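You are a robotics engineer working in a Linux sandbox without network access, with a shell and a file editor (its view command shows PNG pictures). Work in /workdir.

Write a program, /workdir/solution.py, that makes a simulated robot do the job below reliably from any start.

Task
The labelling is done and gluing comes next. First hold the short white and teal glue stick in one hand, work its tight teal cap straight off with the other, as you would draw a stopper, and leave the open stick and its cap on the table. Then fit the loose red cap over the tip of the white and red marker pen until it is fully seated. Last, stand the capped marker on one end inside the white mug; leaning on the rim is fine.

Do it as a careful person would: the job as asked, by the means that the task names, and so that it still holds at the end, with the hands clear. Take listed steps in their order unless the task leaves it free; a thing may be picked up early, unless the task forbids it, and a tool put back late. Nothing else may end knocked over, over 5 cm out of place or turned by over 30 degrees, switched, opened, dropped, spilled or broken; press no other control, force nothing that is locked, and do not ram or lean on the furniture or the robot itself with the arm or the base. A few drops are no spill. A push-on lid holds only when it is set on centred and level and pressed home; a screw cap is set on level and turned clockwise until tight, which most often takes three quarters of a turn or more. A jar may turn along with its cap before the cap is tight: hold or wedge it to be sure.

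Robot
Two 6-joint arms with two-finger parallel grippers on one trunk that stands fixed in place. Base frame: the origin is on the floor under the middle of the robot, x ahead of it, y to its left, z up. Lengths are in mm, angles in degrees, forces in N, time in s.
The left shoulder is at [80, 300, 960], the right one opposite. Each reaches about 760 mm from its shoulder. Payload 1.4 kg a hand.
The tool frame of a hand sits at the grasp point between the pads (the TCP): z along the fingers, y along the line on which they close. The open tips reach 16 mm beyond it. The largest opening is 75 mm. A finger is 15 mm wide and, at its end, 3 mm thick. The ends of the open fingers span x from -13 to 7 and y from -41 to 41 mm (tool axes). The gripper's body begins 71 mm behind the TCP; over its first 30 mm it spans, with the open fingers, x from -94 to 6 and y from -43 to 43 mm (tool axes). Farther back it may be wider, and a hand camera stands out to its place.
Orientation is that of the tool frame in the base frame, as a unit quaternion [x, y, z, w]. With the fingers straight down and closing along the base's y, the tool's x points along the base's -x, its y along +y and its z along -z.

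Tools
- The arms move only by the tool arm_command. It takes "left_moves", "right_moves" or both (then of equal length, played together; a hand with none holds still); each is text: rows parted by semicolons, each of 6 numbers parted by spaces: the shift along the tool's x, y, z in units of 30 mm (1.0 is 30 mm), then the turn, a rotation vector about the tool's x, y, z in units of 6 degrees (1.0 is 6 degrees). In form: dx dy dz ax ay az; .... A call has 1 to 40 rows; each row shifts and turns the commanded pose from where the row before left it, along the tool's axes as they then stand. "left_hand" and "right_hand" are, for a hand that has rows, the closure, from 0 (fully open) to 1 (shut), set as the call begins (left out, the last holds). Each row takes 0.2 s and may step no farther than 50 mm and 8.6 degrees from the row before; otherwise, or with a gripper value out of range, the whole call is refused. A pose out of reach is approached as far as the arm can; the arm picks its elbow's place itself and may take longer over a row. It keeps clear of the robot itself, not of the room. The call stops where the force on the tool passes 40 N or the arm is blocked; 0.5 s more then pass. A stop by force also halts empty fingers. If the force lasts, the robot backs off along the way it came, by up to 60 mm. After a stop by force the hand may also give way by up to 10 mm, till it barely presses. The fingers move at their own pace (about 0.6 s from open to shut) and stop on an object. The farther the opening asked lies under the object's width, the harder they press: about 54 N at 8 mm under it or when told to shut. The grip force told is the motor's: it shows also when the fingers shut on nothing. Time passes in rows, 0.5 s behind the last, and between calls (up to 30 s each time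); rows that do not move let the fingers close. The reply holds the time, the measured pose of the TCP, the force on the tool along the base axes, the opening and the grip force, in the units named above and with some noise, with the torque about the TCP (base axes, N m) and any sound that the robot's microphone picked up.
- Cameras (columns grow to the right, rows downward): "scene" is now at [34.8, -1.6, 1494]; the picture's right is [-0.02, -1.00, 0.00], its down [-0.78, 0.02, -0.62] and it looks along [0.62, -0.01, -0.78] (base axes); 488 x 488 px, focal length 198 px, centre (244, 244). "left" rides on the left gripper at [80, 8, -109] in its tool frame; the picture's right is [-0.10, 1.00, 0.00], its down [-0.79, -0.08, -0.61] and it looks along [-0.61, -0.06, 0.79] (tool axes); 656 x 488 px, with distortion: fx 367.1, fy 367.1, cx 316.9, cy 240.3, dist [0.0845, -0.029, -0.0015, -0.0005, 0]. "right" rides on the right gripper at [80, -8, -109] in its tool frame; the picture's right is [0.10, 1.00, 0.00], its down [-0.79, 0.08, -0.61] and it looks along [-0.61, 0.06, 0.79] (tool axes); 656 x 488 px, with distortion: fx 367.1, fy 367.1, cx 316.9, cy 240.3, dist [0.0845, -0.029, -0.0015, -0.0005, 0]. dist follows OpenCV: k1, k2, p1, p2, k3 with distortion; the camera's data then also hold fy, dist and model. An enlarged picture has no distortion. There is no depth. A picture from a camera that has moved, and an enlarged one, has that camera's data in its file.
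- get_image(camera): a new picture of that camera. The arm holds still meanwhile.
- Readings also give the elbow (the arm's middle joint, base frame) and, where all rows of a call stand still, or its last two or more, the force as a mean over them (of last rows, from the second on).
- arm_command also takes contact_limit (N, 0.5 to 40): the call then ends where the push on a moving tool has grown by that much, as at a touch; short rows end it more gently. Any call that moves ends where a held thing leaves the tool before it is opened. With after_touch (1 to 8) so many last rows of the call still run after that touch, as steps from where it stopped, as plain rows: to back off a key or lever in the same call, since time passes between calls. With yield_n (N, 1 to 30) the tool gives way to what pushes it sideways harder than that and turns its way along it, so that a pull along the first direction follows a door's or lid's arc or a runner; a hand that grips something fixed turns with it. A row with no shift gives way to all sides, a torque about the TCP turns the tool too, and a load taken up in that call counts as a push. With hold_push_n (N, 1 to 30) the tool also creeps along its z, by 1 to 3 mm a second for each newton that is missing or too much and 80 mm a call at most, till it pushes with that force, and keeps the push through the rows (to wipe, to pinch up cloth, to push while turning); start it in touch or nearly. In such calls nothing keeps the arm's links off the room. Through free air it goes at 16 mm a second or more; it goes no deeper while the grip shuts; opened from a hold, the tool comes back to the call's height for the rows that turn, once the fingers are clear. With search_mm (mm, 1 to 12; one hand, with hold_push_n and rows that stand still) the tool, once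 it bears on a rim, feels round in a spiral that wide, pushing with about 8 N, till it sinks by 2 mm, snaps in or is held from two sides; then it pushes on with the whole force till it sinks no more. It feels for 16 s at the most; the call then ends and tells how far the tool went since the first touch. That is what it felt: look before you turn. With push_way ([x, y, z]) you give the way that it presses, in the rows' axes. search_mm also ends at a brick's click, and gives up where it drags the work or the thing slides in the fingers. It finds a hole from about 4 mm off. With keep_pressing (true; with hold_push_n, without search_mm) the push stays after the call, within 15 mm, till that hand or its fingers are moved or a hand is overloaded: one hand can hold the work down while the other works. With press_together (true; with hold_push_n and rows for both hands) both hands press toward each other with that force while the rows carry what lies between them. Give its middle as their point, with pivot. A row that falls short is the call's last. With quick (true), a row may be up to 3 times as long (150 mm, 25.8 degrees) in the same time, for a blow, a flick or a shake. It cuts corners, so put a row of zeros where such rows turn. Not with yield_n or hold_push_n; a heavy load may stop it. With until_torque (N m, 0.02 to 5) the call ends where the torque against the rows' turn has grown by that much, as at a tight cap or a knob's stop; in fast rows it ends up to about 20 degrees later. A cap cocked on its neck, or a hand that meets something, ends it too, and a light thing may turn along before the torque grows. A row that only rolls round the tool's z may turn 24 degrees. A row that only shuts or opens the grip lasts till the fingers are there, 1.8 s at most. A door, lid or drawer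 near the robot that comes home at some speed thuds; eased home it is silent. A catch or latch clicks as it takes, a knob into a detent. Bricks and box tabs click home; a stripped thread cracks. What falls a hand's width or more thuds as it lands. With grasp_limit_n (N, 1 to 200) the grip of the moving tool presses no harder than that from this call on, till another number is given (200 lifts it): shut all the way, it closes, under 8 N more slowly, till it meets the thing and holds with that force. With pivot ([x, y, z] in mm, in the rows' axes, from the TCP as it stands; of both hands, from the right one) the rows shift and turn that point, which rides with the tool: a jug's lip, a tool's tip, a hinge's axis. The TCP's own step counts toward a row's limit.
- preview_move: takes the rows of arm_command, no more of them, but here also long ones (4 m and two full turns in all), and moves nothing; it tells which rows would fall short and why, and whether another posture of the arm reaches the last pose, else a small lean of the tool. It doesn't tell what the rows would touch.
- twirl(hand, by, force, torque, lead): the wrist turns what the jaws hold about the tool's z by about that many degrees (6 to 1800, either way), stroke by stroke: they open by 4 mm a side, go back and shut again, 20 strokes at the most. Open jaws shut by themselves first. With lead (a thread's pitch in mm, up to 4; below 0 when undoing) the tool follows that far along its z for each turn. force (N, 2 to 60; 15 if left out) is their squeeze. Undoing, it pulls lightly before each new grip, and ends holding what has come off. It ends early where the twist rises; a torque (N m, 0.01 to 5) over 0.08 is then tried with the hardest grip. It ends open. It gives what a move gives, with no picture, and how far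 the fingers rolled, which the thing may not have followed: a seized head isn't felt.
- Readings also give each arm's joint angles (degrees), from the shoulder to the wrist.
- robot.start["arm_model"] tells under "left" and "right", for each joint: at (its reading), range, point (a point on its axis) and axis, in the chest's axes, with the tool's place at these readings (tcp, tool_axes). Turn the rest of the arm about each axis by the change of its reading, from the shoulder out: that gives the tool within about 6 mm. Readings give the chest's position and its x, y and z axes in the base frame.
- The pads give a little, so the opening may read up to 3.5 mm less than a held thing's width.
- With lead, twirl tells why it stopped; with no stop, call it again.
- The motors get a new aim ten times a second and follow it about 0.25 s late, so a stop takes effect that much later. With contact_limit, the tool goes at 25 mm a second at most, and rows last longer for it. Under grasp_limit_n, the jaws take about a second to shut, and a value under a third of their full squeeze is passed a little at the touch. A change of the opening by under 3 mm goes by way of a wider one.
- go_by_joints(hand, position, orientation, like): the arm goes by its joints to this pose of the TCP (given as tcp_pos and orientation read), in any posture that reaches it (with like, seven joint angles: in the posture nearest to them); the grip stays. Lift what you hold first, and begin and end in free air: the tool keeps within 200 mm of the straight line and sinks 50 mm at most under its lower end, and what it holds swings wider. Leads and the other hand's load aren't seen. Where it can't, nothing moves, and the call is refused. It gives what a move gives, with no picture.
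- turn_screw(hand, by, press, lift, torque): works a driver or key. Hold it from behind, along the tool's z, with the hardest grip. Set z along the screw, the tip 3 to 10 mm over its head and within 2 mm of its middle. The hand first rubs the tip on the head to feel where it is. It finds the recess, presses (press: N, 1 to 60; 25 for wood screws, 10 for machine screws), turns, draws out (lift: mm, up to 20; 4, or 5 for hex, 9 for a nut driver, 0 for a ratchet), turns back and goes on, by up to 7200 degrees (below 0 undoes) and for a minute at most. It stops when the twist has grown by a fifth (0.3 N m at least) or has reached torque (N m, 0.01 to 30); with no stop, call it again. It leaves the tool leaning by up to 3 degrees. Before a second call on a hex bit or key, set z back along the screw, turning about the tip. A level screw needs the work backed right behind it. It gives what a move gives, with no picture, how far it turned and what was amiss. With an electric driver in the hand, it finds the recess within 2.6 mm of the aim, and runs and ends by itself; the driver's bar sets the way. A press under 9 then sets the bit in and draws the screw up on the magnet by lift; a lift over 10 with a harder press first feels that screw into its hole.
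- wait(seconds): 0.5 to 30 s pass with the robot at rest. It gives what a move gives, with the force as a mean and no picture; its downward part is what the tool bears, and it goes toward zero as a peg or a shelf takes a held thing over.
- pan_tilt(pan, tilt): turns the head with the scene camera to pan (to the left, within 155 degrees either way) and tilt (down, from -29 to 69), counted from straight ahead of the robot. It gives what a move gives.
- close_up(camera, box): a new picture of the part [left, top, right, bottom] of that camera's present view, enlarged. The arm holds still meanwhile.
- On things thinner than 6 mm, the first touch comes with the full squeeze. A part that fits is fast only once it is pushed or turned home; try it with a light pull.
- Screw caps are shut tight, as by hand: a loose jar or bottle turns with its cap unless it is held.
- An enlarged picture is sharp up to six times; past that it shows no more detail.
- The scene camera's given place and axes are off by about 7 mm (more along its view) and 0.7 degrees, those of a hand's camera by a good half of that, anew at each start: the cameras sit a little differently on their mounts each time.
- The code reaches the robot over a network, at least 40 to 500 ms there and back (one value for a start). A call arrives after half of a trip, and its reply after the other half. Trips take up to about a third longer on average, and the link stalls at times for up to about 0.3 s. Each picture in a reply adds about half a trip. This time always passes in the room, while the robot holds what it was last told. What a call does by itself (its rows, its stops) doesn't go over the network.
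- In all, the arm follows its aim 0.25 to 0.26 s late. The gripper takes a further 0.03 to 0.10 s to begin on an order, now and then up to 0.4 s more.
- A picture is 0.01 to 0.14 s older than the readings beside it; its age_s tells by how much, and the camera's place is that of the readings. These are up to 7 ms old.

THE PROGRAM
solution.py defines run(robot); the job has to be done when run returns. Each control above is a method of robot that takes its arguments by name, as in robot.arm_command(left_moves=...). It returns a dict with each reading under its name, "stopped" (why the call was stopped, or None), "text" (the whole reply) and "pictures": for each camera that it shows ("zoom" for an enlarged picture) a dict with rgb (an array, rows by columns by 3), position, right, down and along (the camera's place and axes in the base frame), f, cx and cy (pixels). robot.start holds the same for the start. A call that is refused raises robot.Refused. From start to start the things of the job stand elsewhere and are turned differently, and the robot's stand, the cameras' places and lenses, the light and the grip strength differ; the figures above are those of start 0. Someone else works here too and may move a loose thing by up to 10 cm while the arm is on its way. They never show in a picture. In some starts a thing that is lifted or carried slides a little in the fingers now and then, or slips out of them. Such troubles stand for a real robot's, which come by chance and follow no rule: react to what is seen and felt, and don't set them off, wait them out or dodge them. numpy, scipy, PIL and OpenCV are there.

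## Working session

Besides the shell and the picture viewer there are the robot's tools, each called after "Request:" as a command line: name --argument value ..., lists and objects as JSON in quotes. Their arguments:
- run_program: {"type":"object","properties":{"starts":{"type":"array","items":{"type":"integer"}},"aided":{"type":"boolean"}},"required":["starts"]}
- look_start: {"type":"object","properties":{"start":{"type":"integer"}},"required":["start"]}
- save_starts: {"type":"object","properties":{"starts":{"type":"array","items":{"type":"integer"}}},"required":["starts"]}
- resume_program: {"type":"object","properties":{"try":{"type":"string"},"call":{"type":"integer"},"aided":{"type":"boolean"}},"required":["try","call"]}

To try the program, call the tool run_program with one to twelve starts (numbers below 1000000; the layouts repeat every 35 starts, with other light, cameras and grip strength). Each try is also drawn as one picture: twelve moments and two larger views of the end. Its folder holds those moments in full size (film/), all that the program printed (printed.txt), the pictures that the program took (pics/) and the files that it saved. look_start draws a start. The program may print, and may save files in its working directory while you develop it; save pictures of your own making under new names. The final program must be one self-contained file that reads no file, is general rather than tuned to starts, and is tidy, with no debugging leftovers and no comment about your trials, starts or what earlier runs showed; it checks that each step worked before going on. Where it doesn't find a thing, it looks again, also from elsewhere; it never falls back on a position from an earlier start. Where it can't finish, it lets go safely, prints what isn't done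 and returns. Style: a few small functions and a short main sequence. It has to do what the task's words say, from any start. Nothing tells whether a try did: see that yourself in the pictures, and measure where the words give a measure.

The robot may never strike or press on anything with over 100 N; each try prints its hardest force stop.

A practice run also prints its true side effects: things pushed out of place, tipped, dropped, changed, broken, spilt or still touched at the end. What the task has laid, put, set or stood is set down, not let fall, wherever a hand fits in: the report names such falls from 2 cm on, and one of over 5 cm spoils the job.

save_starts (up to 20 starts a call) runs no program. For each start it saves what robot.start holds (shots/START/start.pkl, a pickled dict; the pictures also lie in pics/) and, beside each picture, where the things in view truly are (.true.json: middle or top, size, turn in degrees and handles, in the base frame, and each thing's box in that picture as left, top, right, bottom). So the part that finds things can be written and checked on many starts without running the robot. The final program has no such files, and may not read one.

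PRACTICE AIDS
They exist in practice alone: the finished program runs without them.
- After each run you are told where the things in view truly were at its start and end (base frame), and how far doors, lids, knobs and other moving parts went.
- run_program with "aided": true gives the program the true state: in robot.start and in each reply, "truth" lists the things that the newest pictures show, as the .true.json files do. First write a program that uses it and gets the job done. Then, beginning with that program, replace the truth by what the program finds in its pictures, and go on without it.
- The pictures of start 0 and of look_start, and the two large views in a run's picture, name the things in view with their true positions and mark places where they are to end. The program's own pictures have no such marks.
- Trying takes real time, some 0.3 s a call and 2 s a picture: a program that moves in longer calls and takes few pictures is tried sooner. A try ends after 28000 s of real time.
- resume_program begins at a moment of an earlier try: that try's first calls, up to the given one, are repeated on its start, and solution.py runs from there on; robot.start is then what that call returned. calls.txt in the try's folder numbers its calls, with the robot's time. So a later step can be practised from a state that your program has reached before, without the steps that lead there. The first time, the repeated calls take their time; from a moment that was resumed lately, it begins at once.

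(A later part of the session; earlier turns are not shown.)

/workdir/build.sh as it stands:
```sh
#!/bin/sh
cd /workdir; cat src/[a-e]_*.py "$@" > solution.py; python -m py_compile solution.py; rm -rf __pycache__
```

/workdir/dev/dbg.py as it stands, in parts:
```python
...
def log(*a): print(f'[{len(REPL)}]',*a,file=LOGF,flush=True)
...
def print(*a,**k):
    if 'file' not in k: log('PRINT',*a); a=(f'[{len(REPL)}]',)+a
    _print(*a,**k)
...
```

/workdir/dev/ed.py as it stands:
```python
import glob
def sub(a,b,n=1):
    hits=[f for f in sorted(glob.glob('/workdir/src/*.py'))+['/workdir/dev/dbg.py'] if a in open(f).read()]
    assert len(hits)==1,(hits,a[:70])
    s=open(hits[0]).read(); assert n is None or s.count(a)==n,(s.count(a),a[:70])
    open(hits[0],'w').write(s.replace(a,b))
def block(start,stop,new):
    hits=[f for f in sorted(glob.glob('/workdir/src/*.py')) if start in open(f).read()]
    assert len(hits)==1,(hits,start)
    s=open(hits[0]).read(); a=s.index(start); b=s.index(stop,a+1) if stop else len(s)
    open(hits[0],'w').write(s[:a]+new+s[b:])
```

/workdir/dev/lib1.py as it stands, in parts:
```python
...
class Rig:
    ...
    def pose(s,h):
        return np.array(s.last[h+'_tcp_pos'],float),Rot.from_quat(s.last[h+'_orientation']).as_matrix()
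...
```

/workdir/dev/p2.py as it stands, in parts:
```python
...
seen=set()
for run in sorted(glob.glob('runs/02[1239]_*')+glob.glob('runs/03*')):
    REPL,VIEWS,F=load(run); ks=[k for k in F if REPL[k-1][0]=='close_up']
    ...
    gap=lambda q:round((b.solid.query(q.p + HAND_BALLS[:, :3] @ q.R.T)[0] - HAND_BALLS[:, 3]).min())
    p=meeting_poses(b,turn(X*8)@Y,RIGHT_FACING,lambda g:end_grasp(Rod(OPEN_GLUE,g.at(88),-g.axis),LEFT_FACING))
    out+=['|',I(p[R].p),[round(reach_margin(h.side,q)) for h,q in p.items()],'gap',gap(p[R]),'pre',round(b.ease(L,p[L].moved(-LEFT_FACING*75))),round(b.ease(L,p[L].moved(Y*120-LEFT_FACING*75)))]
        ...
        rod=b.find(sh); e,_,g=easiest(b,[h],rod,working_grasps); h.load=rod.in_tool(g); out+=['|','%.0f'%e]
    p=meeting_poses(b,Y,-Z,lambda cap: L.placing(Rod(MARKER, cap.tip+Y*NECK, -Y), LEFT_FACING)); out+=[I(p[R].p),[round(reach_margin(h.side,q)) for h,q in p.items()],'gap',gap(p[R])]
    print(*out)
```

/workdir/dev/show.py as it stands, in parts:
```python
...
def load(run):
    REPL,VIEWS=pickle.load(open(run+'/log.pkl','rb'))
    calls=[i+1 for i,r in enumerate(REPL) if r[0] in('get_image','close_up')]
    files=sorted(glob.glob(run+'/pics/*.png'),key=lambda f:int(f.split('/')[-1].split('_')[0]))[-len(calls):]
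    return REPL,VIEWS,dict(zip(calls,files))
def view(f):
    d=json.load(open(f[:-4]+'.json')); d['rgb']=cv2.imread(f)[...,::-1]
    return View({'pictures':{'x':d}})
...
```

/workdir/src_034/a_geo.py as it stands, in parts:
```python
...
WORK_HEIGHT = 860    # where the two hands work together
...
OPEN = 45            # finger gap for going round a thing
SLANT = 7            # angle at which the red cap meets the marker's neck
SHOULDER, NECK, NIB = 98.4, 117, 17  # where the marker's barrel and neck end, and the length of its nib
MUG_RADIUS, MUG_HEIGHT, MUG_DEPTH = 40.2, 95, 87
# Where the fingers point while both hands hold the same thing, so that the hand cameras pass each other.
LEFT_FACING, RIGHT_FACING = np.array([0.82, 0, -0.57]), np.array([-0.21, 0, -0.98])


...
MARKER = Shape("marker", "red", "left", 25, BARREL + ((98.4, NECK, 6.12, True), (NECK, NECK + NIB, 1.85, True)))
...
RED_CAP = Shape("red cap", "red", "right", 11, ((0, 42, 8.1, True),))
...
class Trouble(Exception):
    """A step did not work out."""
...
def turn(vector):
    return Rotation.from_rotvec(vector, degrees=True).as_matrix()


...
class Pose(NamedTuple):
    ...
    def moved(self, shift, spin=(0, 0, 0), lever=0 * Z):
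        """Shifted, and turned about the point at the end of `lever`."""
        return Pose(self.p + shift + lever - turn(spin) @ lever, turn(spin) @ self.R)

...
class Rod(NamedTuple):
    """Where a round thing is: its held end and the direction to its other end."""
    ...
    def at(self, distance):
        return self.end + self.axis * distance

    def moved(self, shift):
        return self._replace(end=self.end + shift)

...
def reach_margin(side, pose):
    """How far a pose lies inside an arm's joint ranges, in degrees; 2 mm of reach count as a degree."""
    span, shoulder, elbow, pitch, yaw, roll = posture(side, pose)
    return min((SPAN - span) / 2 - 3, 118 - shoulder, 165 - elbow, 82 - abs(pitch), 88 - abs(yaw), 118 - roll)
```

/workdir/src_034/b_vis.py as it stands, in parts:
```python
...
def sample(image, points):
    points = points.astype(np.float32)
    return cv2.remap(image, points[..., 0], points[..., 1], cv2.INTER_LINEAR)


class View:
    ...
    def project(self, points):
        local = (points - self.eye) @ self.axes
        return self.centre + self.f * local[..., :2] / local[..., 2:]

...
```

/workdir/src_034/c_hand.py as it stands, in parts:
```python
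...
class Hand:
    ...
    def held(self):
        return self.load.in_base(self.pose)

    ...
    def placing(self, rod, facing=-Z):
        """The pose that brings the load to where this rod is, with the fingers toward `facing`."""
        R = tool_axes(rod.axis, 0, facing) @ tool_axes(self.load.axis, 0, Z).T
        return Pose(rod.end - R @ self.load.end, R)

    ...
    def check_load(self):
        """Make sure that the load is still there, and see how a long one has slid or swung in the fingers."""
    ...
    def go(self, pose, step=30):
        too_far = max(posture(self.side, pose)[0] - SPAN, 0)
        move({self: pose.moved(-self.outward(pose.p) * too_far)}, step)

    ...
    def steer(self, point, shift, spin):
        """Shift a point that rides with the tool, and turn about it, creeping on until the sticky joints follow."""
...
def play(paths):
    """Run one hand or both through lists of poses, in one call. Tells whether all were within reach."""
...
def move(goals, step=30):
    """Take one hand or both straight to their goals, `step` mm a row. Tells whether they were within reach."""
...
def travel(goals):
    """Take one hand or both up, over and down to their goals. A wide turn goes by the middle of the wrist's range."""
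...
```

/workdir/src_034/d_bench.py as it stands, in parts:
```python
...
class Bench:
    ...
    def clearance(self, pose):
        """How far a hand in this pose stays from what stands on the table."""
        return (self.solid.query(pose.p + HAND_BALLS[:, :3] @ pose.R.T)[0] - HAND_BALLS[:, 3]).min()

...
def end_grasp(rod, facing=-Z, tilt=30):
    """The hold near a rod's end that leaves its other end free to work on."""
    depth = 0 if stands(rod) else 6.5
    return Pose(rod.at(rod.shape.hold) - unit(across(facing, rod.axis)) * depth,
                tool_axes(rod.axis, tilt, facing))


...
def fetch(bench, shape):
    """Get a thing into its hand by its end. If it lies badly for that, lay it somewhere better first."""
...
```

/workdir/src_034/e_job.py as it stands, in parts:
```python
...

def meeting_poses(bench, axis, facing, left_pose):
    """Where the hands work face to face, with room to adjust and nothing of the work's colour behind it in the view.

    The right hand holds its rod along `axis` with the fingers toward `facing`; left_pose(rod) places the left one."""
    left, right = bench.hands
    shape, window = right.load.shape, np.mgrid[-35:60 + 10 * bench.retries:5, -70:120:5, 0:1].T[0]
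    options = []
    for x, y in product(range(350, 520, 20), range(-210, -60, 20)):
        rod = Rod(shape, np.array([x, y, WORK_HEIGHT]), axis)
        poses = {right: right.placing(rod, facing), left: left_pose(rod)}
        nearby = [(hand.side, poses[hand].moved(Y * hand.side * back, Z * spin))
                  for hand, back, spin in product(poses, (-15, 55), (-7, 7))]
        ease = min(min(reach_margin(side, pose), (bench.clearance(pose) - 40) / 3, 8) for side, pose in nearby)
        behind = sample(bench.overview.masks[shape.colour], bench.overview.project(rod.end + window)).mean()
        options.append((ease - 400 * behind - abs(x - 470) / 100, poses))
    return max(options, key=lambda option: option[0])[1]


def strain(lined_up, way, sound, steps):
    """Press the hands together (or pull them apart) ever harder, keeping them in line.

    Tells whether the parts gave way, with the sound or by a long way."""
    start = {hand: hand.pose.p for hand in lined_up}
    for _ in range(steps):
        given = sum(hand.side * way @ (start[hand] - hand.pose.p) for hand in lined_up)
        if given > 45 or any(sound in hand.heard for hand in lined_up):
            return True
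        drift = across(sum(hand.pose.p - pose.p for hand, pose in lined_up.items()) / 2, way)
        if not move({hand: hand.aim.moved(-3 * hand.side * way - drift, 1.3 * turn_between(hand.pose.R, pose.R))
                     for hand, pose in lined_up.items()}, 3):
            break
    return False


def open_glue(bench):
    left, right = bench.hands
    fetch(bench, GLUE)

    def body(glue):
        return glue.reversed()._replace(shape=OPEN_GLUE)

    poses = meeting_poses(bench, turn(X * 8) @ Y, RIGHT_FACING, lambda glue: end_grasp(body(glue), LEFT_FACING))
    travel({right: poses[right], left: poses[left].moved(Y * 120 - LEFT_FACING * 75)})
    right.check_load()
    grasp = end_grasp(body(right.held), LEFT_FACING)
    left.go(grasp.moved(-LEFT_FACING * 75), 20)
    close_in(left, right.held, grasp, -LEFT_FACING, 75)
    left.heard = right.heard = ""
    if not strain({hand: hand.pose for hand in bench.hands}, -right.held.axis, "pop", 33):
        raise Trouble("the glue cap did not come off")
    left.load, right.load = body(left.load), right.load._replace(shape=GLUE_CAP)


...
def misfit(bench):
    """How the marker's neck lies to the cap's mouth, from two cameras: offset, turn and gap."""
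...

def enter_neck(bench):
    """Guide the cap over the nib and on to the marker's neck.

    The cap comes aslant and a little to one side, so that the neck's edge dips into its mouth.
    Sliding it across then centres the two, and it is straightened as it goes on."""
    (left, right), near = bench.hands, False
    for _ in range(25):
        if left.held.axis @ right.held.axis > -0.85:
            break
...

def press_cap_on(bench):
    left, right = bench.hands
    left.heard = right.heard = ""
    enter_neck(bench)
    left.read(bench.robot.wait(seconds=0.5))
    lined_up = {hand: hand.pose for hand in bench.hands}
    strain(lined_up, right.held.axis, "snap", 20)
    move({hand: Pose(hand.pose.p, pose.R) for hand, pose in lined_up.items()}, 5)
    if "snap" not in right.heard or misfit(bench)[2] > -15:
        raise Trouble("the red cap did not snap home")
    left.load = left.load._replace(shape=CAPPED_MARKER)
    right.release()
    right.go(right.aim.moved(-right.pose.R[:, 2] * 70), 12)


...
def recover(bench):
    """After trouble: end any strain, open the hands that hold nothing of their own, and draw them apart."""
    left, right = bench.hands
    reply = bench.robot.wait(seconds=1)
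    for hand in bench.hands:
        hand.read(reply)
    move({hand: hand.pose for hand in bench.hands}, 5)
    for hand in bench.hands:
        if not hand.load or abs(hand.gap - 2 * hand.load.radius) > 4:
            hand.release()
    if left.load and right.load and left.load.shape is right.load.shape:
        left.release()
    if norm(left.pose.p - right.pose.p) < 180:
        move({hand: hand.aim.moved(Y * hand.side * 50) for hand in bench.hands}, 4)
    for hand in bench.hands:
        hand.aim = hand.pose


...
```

Request:
resume_program --try "034_start135" --call 205

```text
start 135: the program ran to its end; ended at 1519 s after 1229 calls; force stops 0; side effects: marker is still touched; marker/cap is still touched; picture: runs/038_start135/film.png
truly, at the start (base frame, mm): glue stick middle [480.0, -141.0, 760.0], turned 0.0 degrees; marker pen middle [481.0, 3.0, 758.0], turned 0.0 degrees; mug middle [746.0, 49.0, 797.0], turned 38.0 degrees; glue stick cap middle [480.0, -174.0, 760.0], turned 0.0 degrees; rechargeable cell middle [629.0, 310.0, 760.0], turned -90.0 degrees; rechargeable cell middle [663.0, 310.0, 760.0], turned 90.0 degrees; obstacle block middle [660.0, -202.0, 795.0], turned 0.0 degrees; cell tray middle [680.0, 310.0, 755.0], turned -90.0 degrees; rechargeable cell middle [697.0, 310.0, 760.0], turned -90.0 degrees; marker pen cap middle [560.0, -10.0, 771.0], turned -90.0 degrees; rechargeable cell middle [731.0, 310.0, 760.0], turned 90.0 degrees; left robot wheel middle [621.0, -594.0, 779.0], turned to -0.0 degrees (shut 0.0, open 360.0); scale middle [705.0, 515.0, 759.0], turned -90.0 degrees; wheeled robot middle [640.0, -647.0, 814.0], turned -140.0 degrees; blue usb stick middle [799.0, -186.0, 754.0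], turned -174.0 degrees
truly, at the end (base frame, mm): glue stick middle [419.0, 60.0, 761.0], turned -4.0 degrees; marker pen middle [468.0, -26.0, 843.0], turned -9.0 degrees; mug middle [746.0, 49.0, 797.0], turned 38.0 degrees; marker pen cap middle [462.0, -101.0, 832.0], turned -175.0 degrees; glue stick cap middle [476.0, -122.0, 761.0], turned -2.0 degrees; obstacle block middle [660.0, -202.0, 795.0], turned 0.0 degrees; rechargeable cell middle [629.0, 310.0, 760.0], turned -90.0 degrees; blue usb stick middle [799.0, -186.0, 754.0], turned -174.0 degrees; rechargeable cell middle [663.0, 310.0, 760.0], turned 90.0 degrees; cell tray middle [680.0, 310.0, 755.0], turned -90.0 degrees; rechargeable cell middle [697.0, 310.0, 760.0], turned -90.0 degrees; red usb stick middle [859.0, -181.0, 754.0], turned -174.0 degrees; rechargeable cell middle [731.0, 310.0, 760.0], turned 90.0 degrees
truly, parts that move: left robot wheel turns from 0 (shut) to 360 (open) degrees: -0 at the start, -0 to -0 on the way, -0 at the end
[1229] {'t12r6': [-8, -8, -9, -16, -11, -10, -9, -3], 't10r9': [-19, -19, -2, -16, -19, -19, -2, -12], 't12r6split': [-19, -19, -19, -19, -19, -19, -19, -19], 't14r9split': [-19, -19, -19, -19, -19, -19, -19, -19], 't10r6ph45': [-2, -2, -3, -2, -10, -19, -2, -16], 't10r6ph-45': [-19, -19, -19, -19, -19, -14, -3, -19]}
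```

Request:
resume_program --try "034_start134" --call 213

```text
start 134: the program ran to its end; ended at 1461 s after 1240 calls; force stops 0; side effects: marker is still touched; marker/cap is still touched; picture: runs/039_start134/film.png
truly, at the start (base frame, mm): glue stick middle [480.0, -191.0, 760.0], turned 0.0 degrees; marker pen middle [481.0, -47.0, 758.0], turned 0.0 degrees; mug middle [775.0, -47.0, 797.0], turned -72.0 degrees; rechargeable cell middle [629.0, 260.0, 760.0], turned -90.0 degrees
truly, at the end (base frame, mm): glue stick middle [424.0, 57.0, 760.0], turned 179.0 degrees; marker pen middle [480.0, -25.0, 867.0], turned -4.0 degrees; mug middle [775.0, -47.0, 797.0], turned -72.0 degrees; marker pen cap middle [479.0, -99.0, 864.0], turned -175.0 degrees; glue stick cap middle [479.0, -180.0, 761.0], turned 0.0 degrees; obstacle block middle [660.0, -252.0, 795.0], turned 0.0 degrees; rechargeable cell middle [663.0, 260.0, 760.0], turned 90.0 degrees; cell tray middle [680.0, 260.0, 755.0], turned -90.0 degrees; rechargeable cell middle [697.0, 260.0, 760.0], turned -90.0 degrees; blue usb stick middle [798.0, -236.0, 754.0], turned -174.0 degrees; rechargeable cell middle [731.0, 260.0, 760.0], turned 90.0 degrees; red usb stick middle [858.0, -231.0, 754.0], turned -174.0 degrees
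[1240] {'t12r6': [-10, -9, -3, -9, -5, -11, -10, -11], 't10r9': [-10, -3, -15, -5, -11, -5, -11, -2], 't12r6split': [-19, -19, -19, -19, -19, -19, -19, -19], 't14r9split': [-16, -19, -19, -19, -19, -15, -15, -19], 't10r6ph45': [-1, -10, -1, -13, -2, -16, -1, -2], 't10r6ph-45': [-12, -10, -3, -11, -3, -12, -19, -19]}
```

```bash
cd /workdir && grep -E "out of reach|STEER" runs/038_start135/trace.txt | sed -E 's/.*(row[s]? [0-9, and]+).*short by ([0-9.]+ mm and [0-9.]+).*/OUT \1 \2/; s/STEER.*lead/lead/; s/ L .*//; s/  */ /g' | awk '/OUT/{print prev; print; getline; print} {prev=$0}' | paste - - - | head -12; python - <<'EOF'
import pickle
R,_=pickle.load(open('runs/038_start135/log.pkl','rb'))
for n,k,r in R:
    if any('out of reach' in x for x in r): print([l for l in r['text'].splitlines() if 'reach' in l or 'command' in l]); break
EOF
```

```text
[21] lead [3.49 0.51 2.87]	OUT row 16 2.0 mm and 4.0	[39] lead [ -4.01 -1.61 -11.19]
[151] lead [-2.45 0.92 -6.25]	OUT row 16 3.0 mm and 4.0	[181] lead [ 0.5 -0.4 -8.09]
[306] lead [-2.12 0.98 -5.3 ]	OUT row 26 2.0 mm and 4.0	[326] lead [ 0.68 -3.49 -8.46]
[590] lead [-0.34 -0.18 -4.74]	OUT row 26 2.0 mm and 4.0	[619] lead [-1.22 -2.7 -9.39]
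[692] lead [ 1.17 -0.3 -4.97]	OUT row 26 2.0 mm and 3.0	[722] lead [ 0.53 -1.63 -6.32]
[761] lead [-0.25 -0.39 -3.3 ]	OUT row 16 2.0 mm and 4.0	[782] lead [ -0.28 -2.03 -12.22]
[902] lead [-0.95 -1.34 -5.6 ]	OUT row 16 2.0 mm and 4.0	[920] lead [ -0.91 -0.31 -13.69]
[1025] lead [-1.41 0.87 -8.46]	OUT row 16 4.0 mm and 6.0	[1043] lead [ 4.9 -7.02 -12.88]
[1061] lead [ 4.96 -6.8 -12.05]	OUT row 16 2.0 mm and 3.0	[1084] lead [ 2.71 -4.56 -5.68]
[1090] lead [ 5.95 -2.35 1.62]	OUT row 16 2.0 mm and 3.0	[1121] lead [ -3.46 -2.57 -13.57]
['right hand out of reach, approached as far as the arm can: row 16 (row 16: joint 6 at its end (1 is at the shoulder); short by 2.0 mm and 4.0 degrees)']
```

```bash
cd /workdir && export PYTHONPATH=$PYTHONPATH:dev && python - <<'EOF'
from ed import *
sub("SLANT = 7            # angle at which the red cap meets the marker's neck\n","")
block("def meeting_poses","def strain",'''def meeting_poses(bench, axis, facing, left_pose):
    """Where the hands work face to face, with room to adjust and nothing of the work's colour behind it in the view.

    The right hand holds its rod about along `axis`, fingers toward `facing`; left_pose(rod) places the left one."""
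    left, right = bench.hands
    shape, window = right.load.shape, np.mgrid[-35:60 + 10 * bench.retries:5, -70:120:5, 0:1].T[0]
    options = []
    for x, y, yaw in product(range(350, 520, 20), range(-210, -60, 20), (0, -5, -10)):
        rod = Rod(shape, np.array([x, y, WORK_HEIGHT]), turn(Z * yaw) @ axis)
        poses = {right: right.placing(rod, facing), left: left_pose(rod)}
        nearby = [(hand.side, poses[hand].moved(Y * hand.side * back, spin * 8))
                  for hand, back, spin in product(poses, (-20, 55), (X, -X, Z, -Z))]
        ease = min(min(reach_margin(side, pose), (bench.clearance(pose) - 40) / 3, 8) for side, pose in nearby)
        behind = sample(bench.overview.masks[shape.colour], bench.overview.project(rod.end + window)).mean()
        options.append((ease - 400 * behind - abs(x - 470) / 100, poses))
    return max(options, key=lambda option: option[0])[1]


''')
block("def enter_neck","def press_cap_on",'''def wobble(bench, gap):
    """Push the cap lightly against the marker's neck while both hands sway about the joint, so that the two centre."""
    left, right = bench.hands
    axis, neck, mouth = right.held.axis, left.held.at(NECK), right.held.at(right.load.length + gap)
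    ramps = (0, gap + 9, gap + 12, gap + 17, gap + 22), (0, 0, 6, 6, 0), (0, 0, 1, 6, 0)
    paths = {left: [], right: []}
    for row in range(1, 40):
        push, tilt, aside = (np.interp(row, (0, 3, 9, 27, 39), ramp) for ramp in ramps)
        around = turn(axis * 36 * row)
        paths[left].append(left.aim.moved(0, -around @ Z * tilt, neck - left.pose.p))
        paths[right].append(right.aim.moved(axis * push - around @ X * aside, around @ Z * tilt, mouth - right.pose.p))
    play(paths)


def enter_neck(bench):
    """Guide the cap over the nib and on to the marker's neck."""
    (left, right), near = bench.hands, False
    for _ in range(20):
        offset, spin, gap = misfit(bench)
        if left.held.axis @ right.held.axis > -0.85 or gap < -12 and not near:
            raise Trouble("the cap and the marker's tip do not come into line")
        if gap < NIB and norm(offset) > 7:  # The nib has passed beside the mouth.
            right.go(right.aim.moved(right.held.axis * (gap - NIB - 12)), 5)
            continue
        if gap < -12:
            return
        near = gap < NIB
        if not near and norm(spin) > 8:
            spin /= 2
            left.go(left.aim.moved(0, -spin, left.held.at(NECK) - left.pose.p))
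        axis, mouth = turn(spin) @ right.held.axis, right.held.at(right.load.length + max(gap, 0))
        if not near and max(norm(offset), norm(spin)) > 3:
            right.steer(mouth, offset + axis * (gap - NIB - 6), spin)
        elif gap > 5 or gap > -5 and (norm(offset) > 2.5 or norm(spin) > 4):
            right.steer(mouth, offset + axis * (gap - 2), spin)
        else:
            wobble(bench, gap)
    raise Trouble("the cap does not go over the marker's neck")


def cap_marker(bench):
    left, right = bench.hands
    fetch(bench, RED_CAP)
    fetch(bench, MARKER)
    if not right.load:
        fetch(bench, RED_CAP)

    def facing_cap(cap, gap=0):
        return left.placing(Rod(MARKER, cap.at(cap.length + gap + NECK), -cap.axis), LEFT_FACING)

    poses = meeting_poses(bench, Y, -Z, facing_cap)
    travel({right: poses[right].moved(-Y * 55), left: poses[left].moved(Y * 60)})
    for hand in bench.hands:
        hand.check_load()
    left.go(facing_cap(right.held, 55), 10)
    press_cap_on(bench)


''')
sub("""        move({hand: hand.aim.moved(Y * hand.side * 50) for hand in bench.hands}, 4)
    for hand in bench.hands:
        hand.aim = hand.pose
""","""        left.heard = right.heard = ""
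        strain({hand: hand.pose for hand in bench.hands}, -Y, "pop", 33)
        move({hand: hand.pose.moved(Y * hand.side * 20) for hand in bench.hands}, 5)
""")
EOF
sed -i 's/lambda cap: L.placing(Rod(MARKER, cap.tip+Y\*NECK, -Y), LEFT_FACING)/lambda cap: L.placing(Rod(MARKER, cap.at(42+NECK), -cap.axis), LEFT_FACING)/; s/out+=\[I(p\[R\].p),/out+=[I(p[R].p),round(-57*R.load.in_base(p[R]).axis[0]),/; s/out+=\[.|.,I(p\[R\].p),/out+=["|",I(p[R].p),round(-57*R.load.in_base(p[R]).axis[0]),/' dev/p2.py; awk 'length>120' src/*.py; time python dev/p2.py src 0
```

```text
0 [430, -152] | [453, -180, 868] -10 [21, 15] gap 73 pre 11 19 | 4 | 4 [432, -199, 860] -10 [25, 12] gap 97
24 [387, -43] | [433, -180, 868] -10 [21, 14] gap 87 pre 10 18 | 4 | 4 [392, -199, 860] -10 [26, 10] gap 128
7 [538, -90] | [473, -180, 868] -10 [21, 16] gap 166 pre 12 20 | -3 | 4 [472, -199, 860] -10 [24, 14] gap 168
9 [478, 7] | [473, -180, 868] -10 [21, 16] gap 151 pre 12 20 | -5 | 4 [472, -199, 860] -10 [24, 14] gap 165
11 [385, -101] | [433, -200, 868] -10 [25, 13] gap 63 pre 9 16 | 4 | 4 [392, -199, 860] -10 [26, 10] gap 99
29 [473, -188] | [473, -180, 868] -10 [21, 16] gap 88 pre 12 20 | 4 | 4 [451, -199, 860] -5 [31, 16] gap 108
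100 [472, -139] | [473, -180, 868] -10 [21, 16] gap 95 pre 12 20 | 4 | 4 [452, -199, 860] -10 [24, 13] gap 119
101 [438, -2] | [473, -180, 868] -10 [21, 16] gap 119 pre 12 20 | 4 | 4 [452, -199, 860] -10 [24, 13] gap 146
103 [431, -42] | [473, -180, 868] -10 [21, 16] gap 88 pre 12 20 | 4 | 4 [432, -199, 860] -10 [25, 12] gap 129
104 [437, -83] | [473, -180, 868] -10 [21, 16] gap 73 pre 12 20 | 4 | 4 [432, -199, 860] -10 [26, 12] gap 116
106 [388, -145] | [413, -180, 868] -10 [21, 12] gap 72 pre 8 17 | 4 | 4 [372, -199, 860] -10 [27, 16] gap 115
108 [480, -98] | [473, -180, 868] -10 [21, 16] gap 112 pre 12 20 | 4 | 4 [472, -199, 860] -10 [24, 14] gap 115
123 [487, -48] | [473, -180, 868] -10 [21, 16] gap 130 pre 12 20 | 4 | 4 [472, -199, 860] -10 [23, 14] gap 139Traceback (most recent call last):
  File "/workdir/dev/p2.py", line 9, in <module>
    key=tuple((np.round((VIEWS[0][4][:2]+[20,35])/50)).astype(int))
                         ~~~~~^^^
IndexError: list index out of range

real	1m13.733s
user	1m8.174s
sys	0m4.300s
```

```bash
cd /workdir && export PYTHONPATH=$PYTHONPATH:dev && python - <<'EOF'
from ed import *
sub("""# Where the fingers point while both hands hold the same thing, so that the hand cameras pass each other.
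LEFT_FACING, RIGHT_FACING = np.array([0.82, 0, -0.57]), np.array([-0.21, 0, -0.98])
""","""# The line from the right hand to the left while both hold the same thing, and where their fingers point then,
# so that the wrists have room and the hand cameras pass each other.
WORK_LINE = np.array([0.174, 0.985, 0])
LEFT_FACING, RIGHT_FACING = np.array([0.81, -0.14, -0.57]), np.array([-0.21, 0.04, -0.98])
""")
sub("its rod about along `axis`, fingers toward `facing`;","its rod along `axis` with the fingers toward `facing`;")
sub("""    for x, y, yaw in product(range(350, 520, 20), range(-210, -60, 20), (0, -5, -10)):
        rod = Rod(shape, np.array([x, y, WORK_HEIGHT]), turn(Z * yaw) @ axis)""","""    for x, y in product(range(350, 520, 20), range(-230, -140, 20)):
        rod = Rod(shape, np.array([x, y, WORK_HEIGHT]), axis)""")
sub("moved(Y * hand.side * back, spin * 8)","moved(WORK_LINE * hand.side * back, spin * 8)")
sub("""    poses = meeting_poses(bench, turn(X * 8) @ Y, RIGHT_FACING, lambda glue: end_grasp(body(glue), LEFT_FACING))
    travel({right: poses[right], left: poses[left].moved(Y * 120 - LEFT_FACING * 75)})
    right.check_load()
    grasp = end_grasp(body(right.held), LEFT_FACING)
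""","""    def on_body(glue):
        return end_grasp(body(glue), LEFT_FACING)

    poses = meeting_poses(bench, turn(X * 8) @ WORK_LINE, RIGHT_FACING, on_body)
    travel({right: poses[right], left: poses[left].moved(WORK_LINE * 120 - LEFT_FACING * 75)})
    right.check_load()
    grasp = on_body(right.held)
""")
sub("""meeting_poses(bench, Y, -Z, facing_cap)
    travel({right: poses[right].moved(-Y * 55), left: poses[left].moved(Y * 60)})""","""meeting_poses(bench, WORK_LINE, -Z, facing_cap)
    travel({hand: pose.moved(WORK_LINE * hand.side * 55) for hand, pose in poses.items()})""")
sub("""bench.hands}, -Y, "pop", 33)
        move({hand: hand.pose.moved(Y * hand.side * 20)""","""bench.hands}, -WORK_LINE, "pop", 33)
        move({hand: hand.pose.moved(WORK_LINE * hand.side * 20)""")
EOF
sed -i "s/turn(X\*8)@Y/turn(X*8)@WORK_LINE/; s/meeting_poses(b,Y,/meeting_poses(b,WORK_LINE,/; s/runs\/03\*/runs\/03[034]*/" dev/p2.py; awk 'length>120' src/*.py; python dev/p2.py src 0 | cut -c1-110 | tail -6; ./build.sh dev/dbg.py && python -c "import solution" && cp -r src src_040
```

```text
101 [438, -2] | [453, -200, 868] -10 [24, 14] gap 147 pre 11 19 | 4 | 4 [452, -199, 860] -10 [24, 13] gap 146
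103 [431, -42] | [453, -200, 868] -10 [24, 14] gap 116 pre 11 19 | 4 | 4 [472, -219, 860] -10 [28, 13] gap 118
104 [437, -83] | [453, -200, 868] -10 [24, 14] gap 99 pre 11 19 | 4 | 4 [432, -199, 860] -10 [26, 13] gap 116
106 [388, -145] | [413, -200, 868] -10 [25, 12] gap 76 pre 9 16 | 4 | 4 [392, -219, 860] -10 [32, 16] gap 95
108 [480, -98] | [453, -200, 868] -10 [24, 14] gap 135 pre 11 19 | 4 | 4 [472, -199, 860] -10 [24, 14] gap 115
123 [487, -48] | [453, -200, 868] -10 [24, 14] gap 157 pre 11 19 | 4 | 4 [492, -219, 860] -10 [27, 14] gap 135
```

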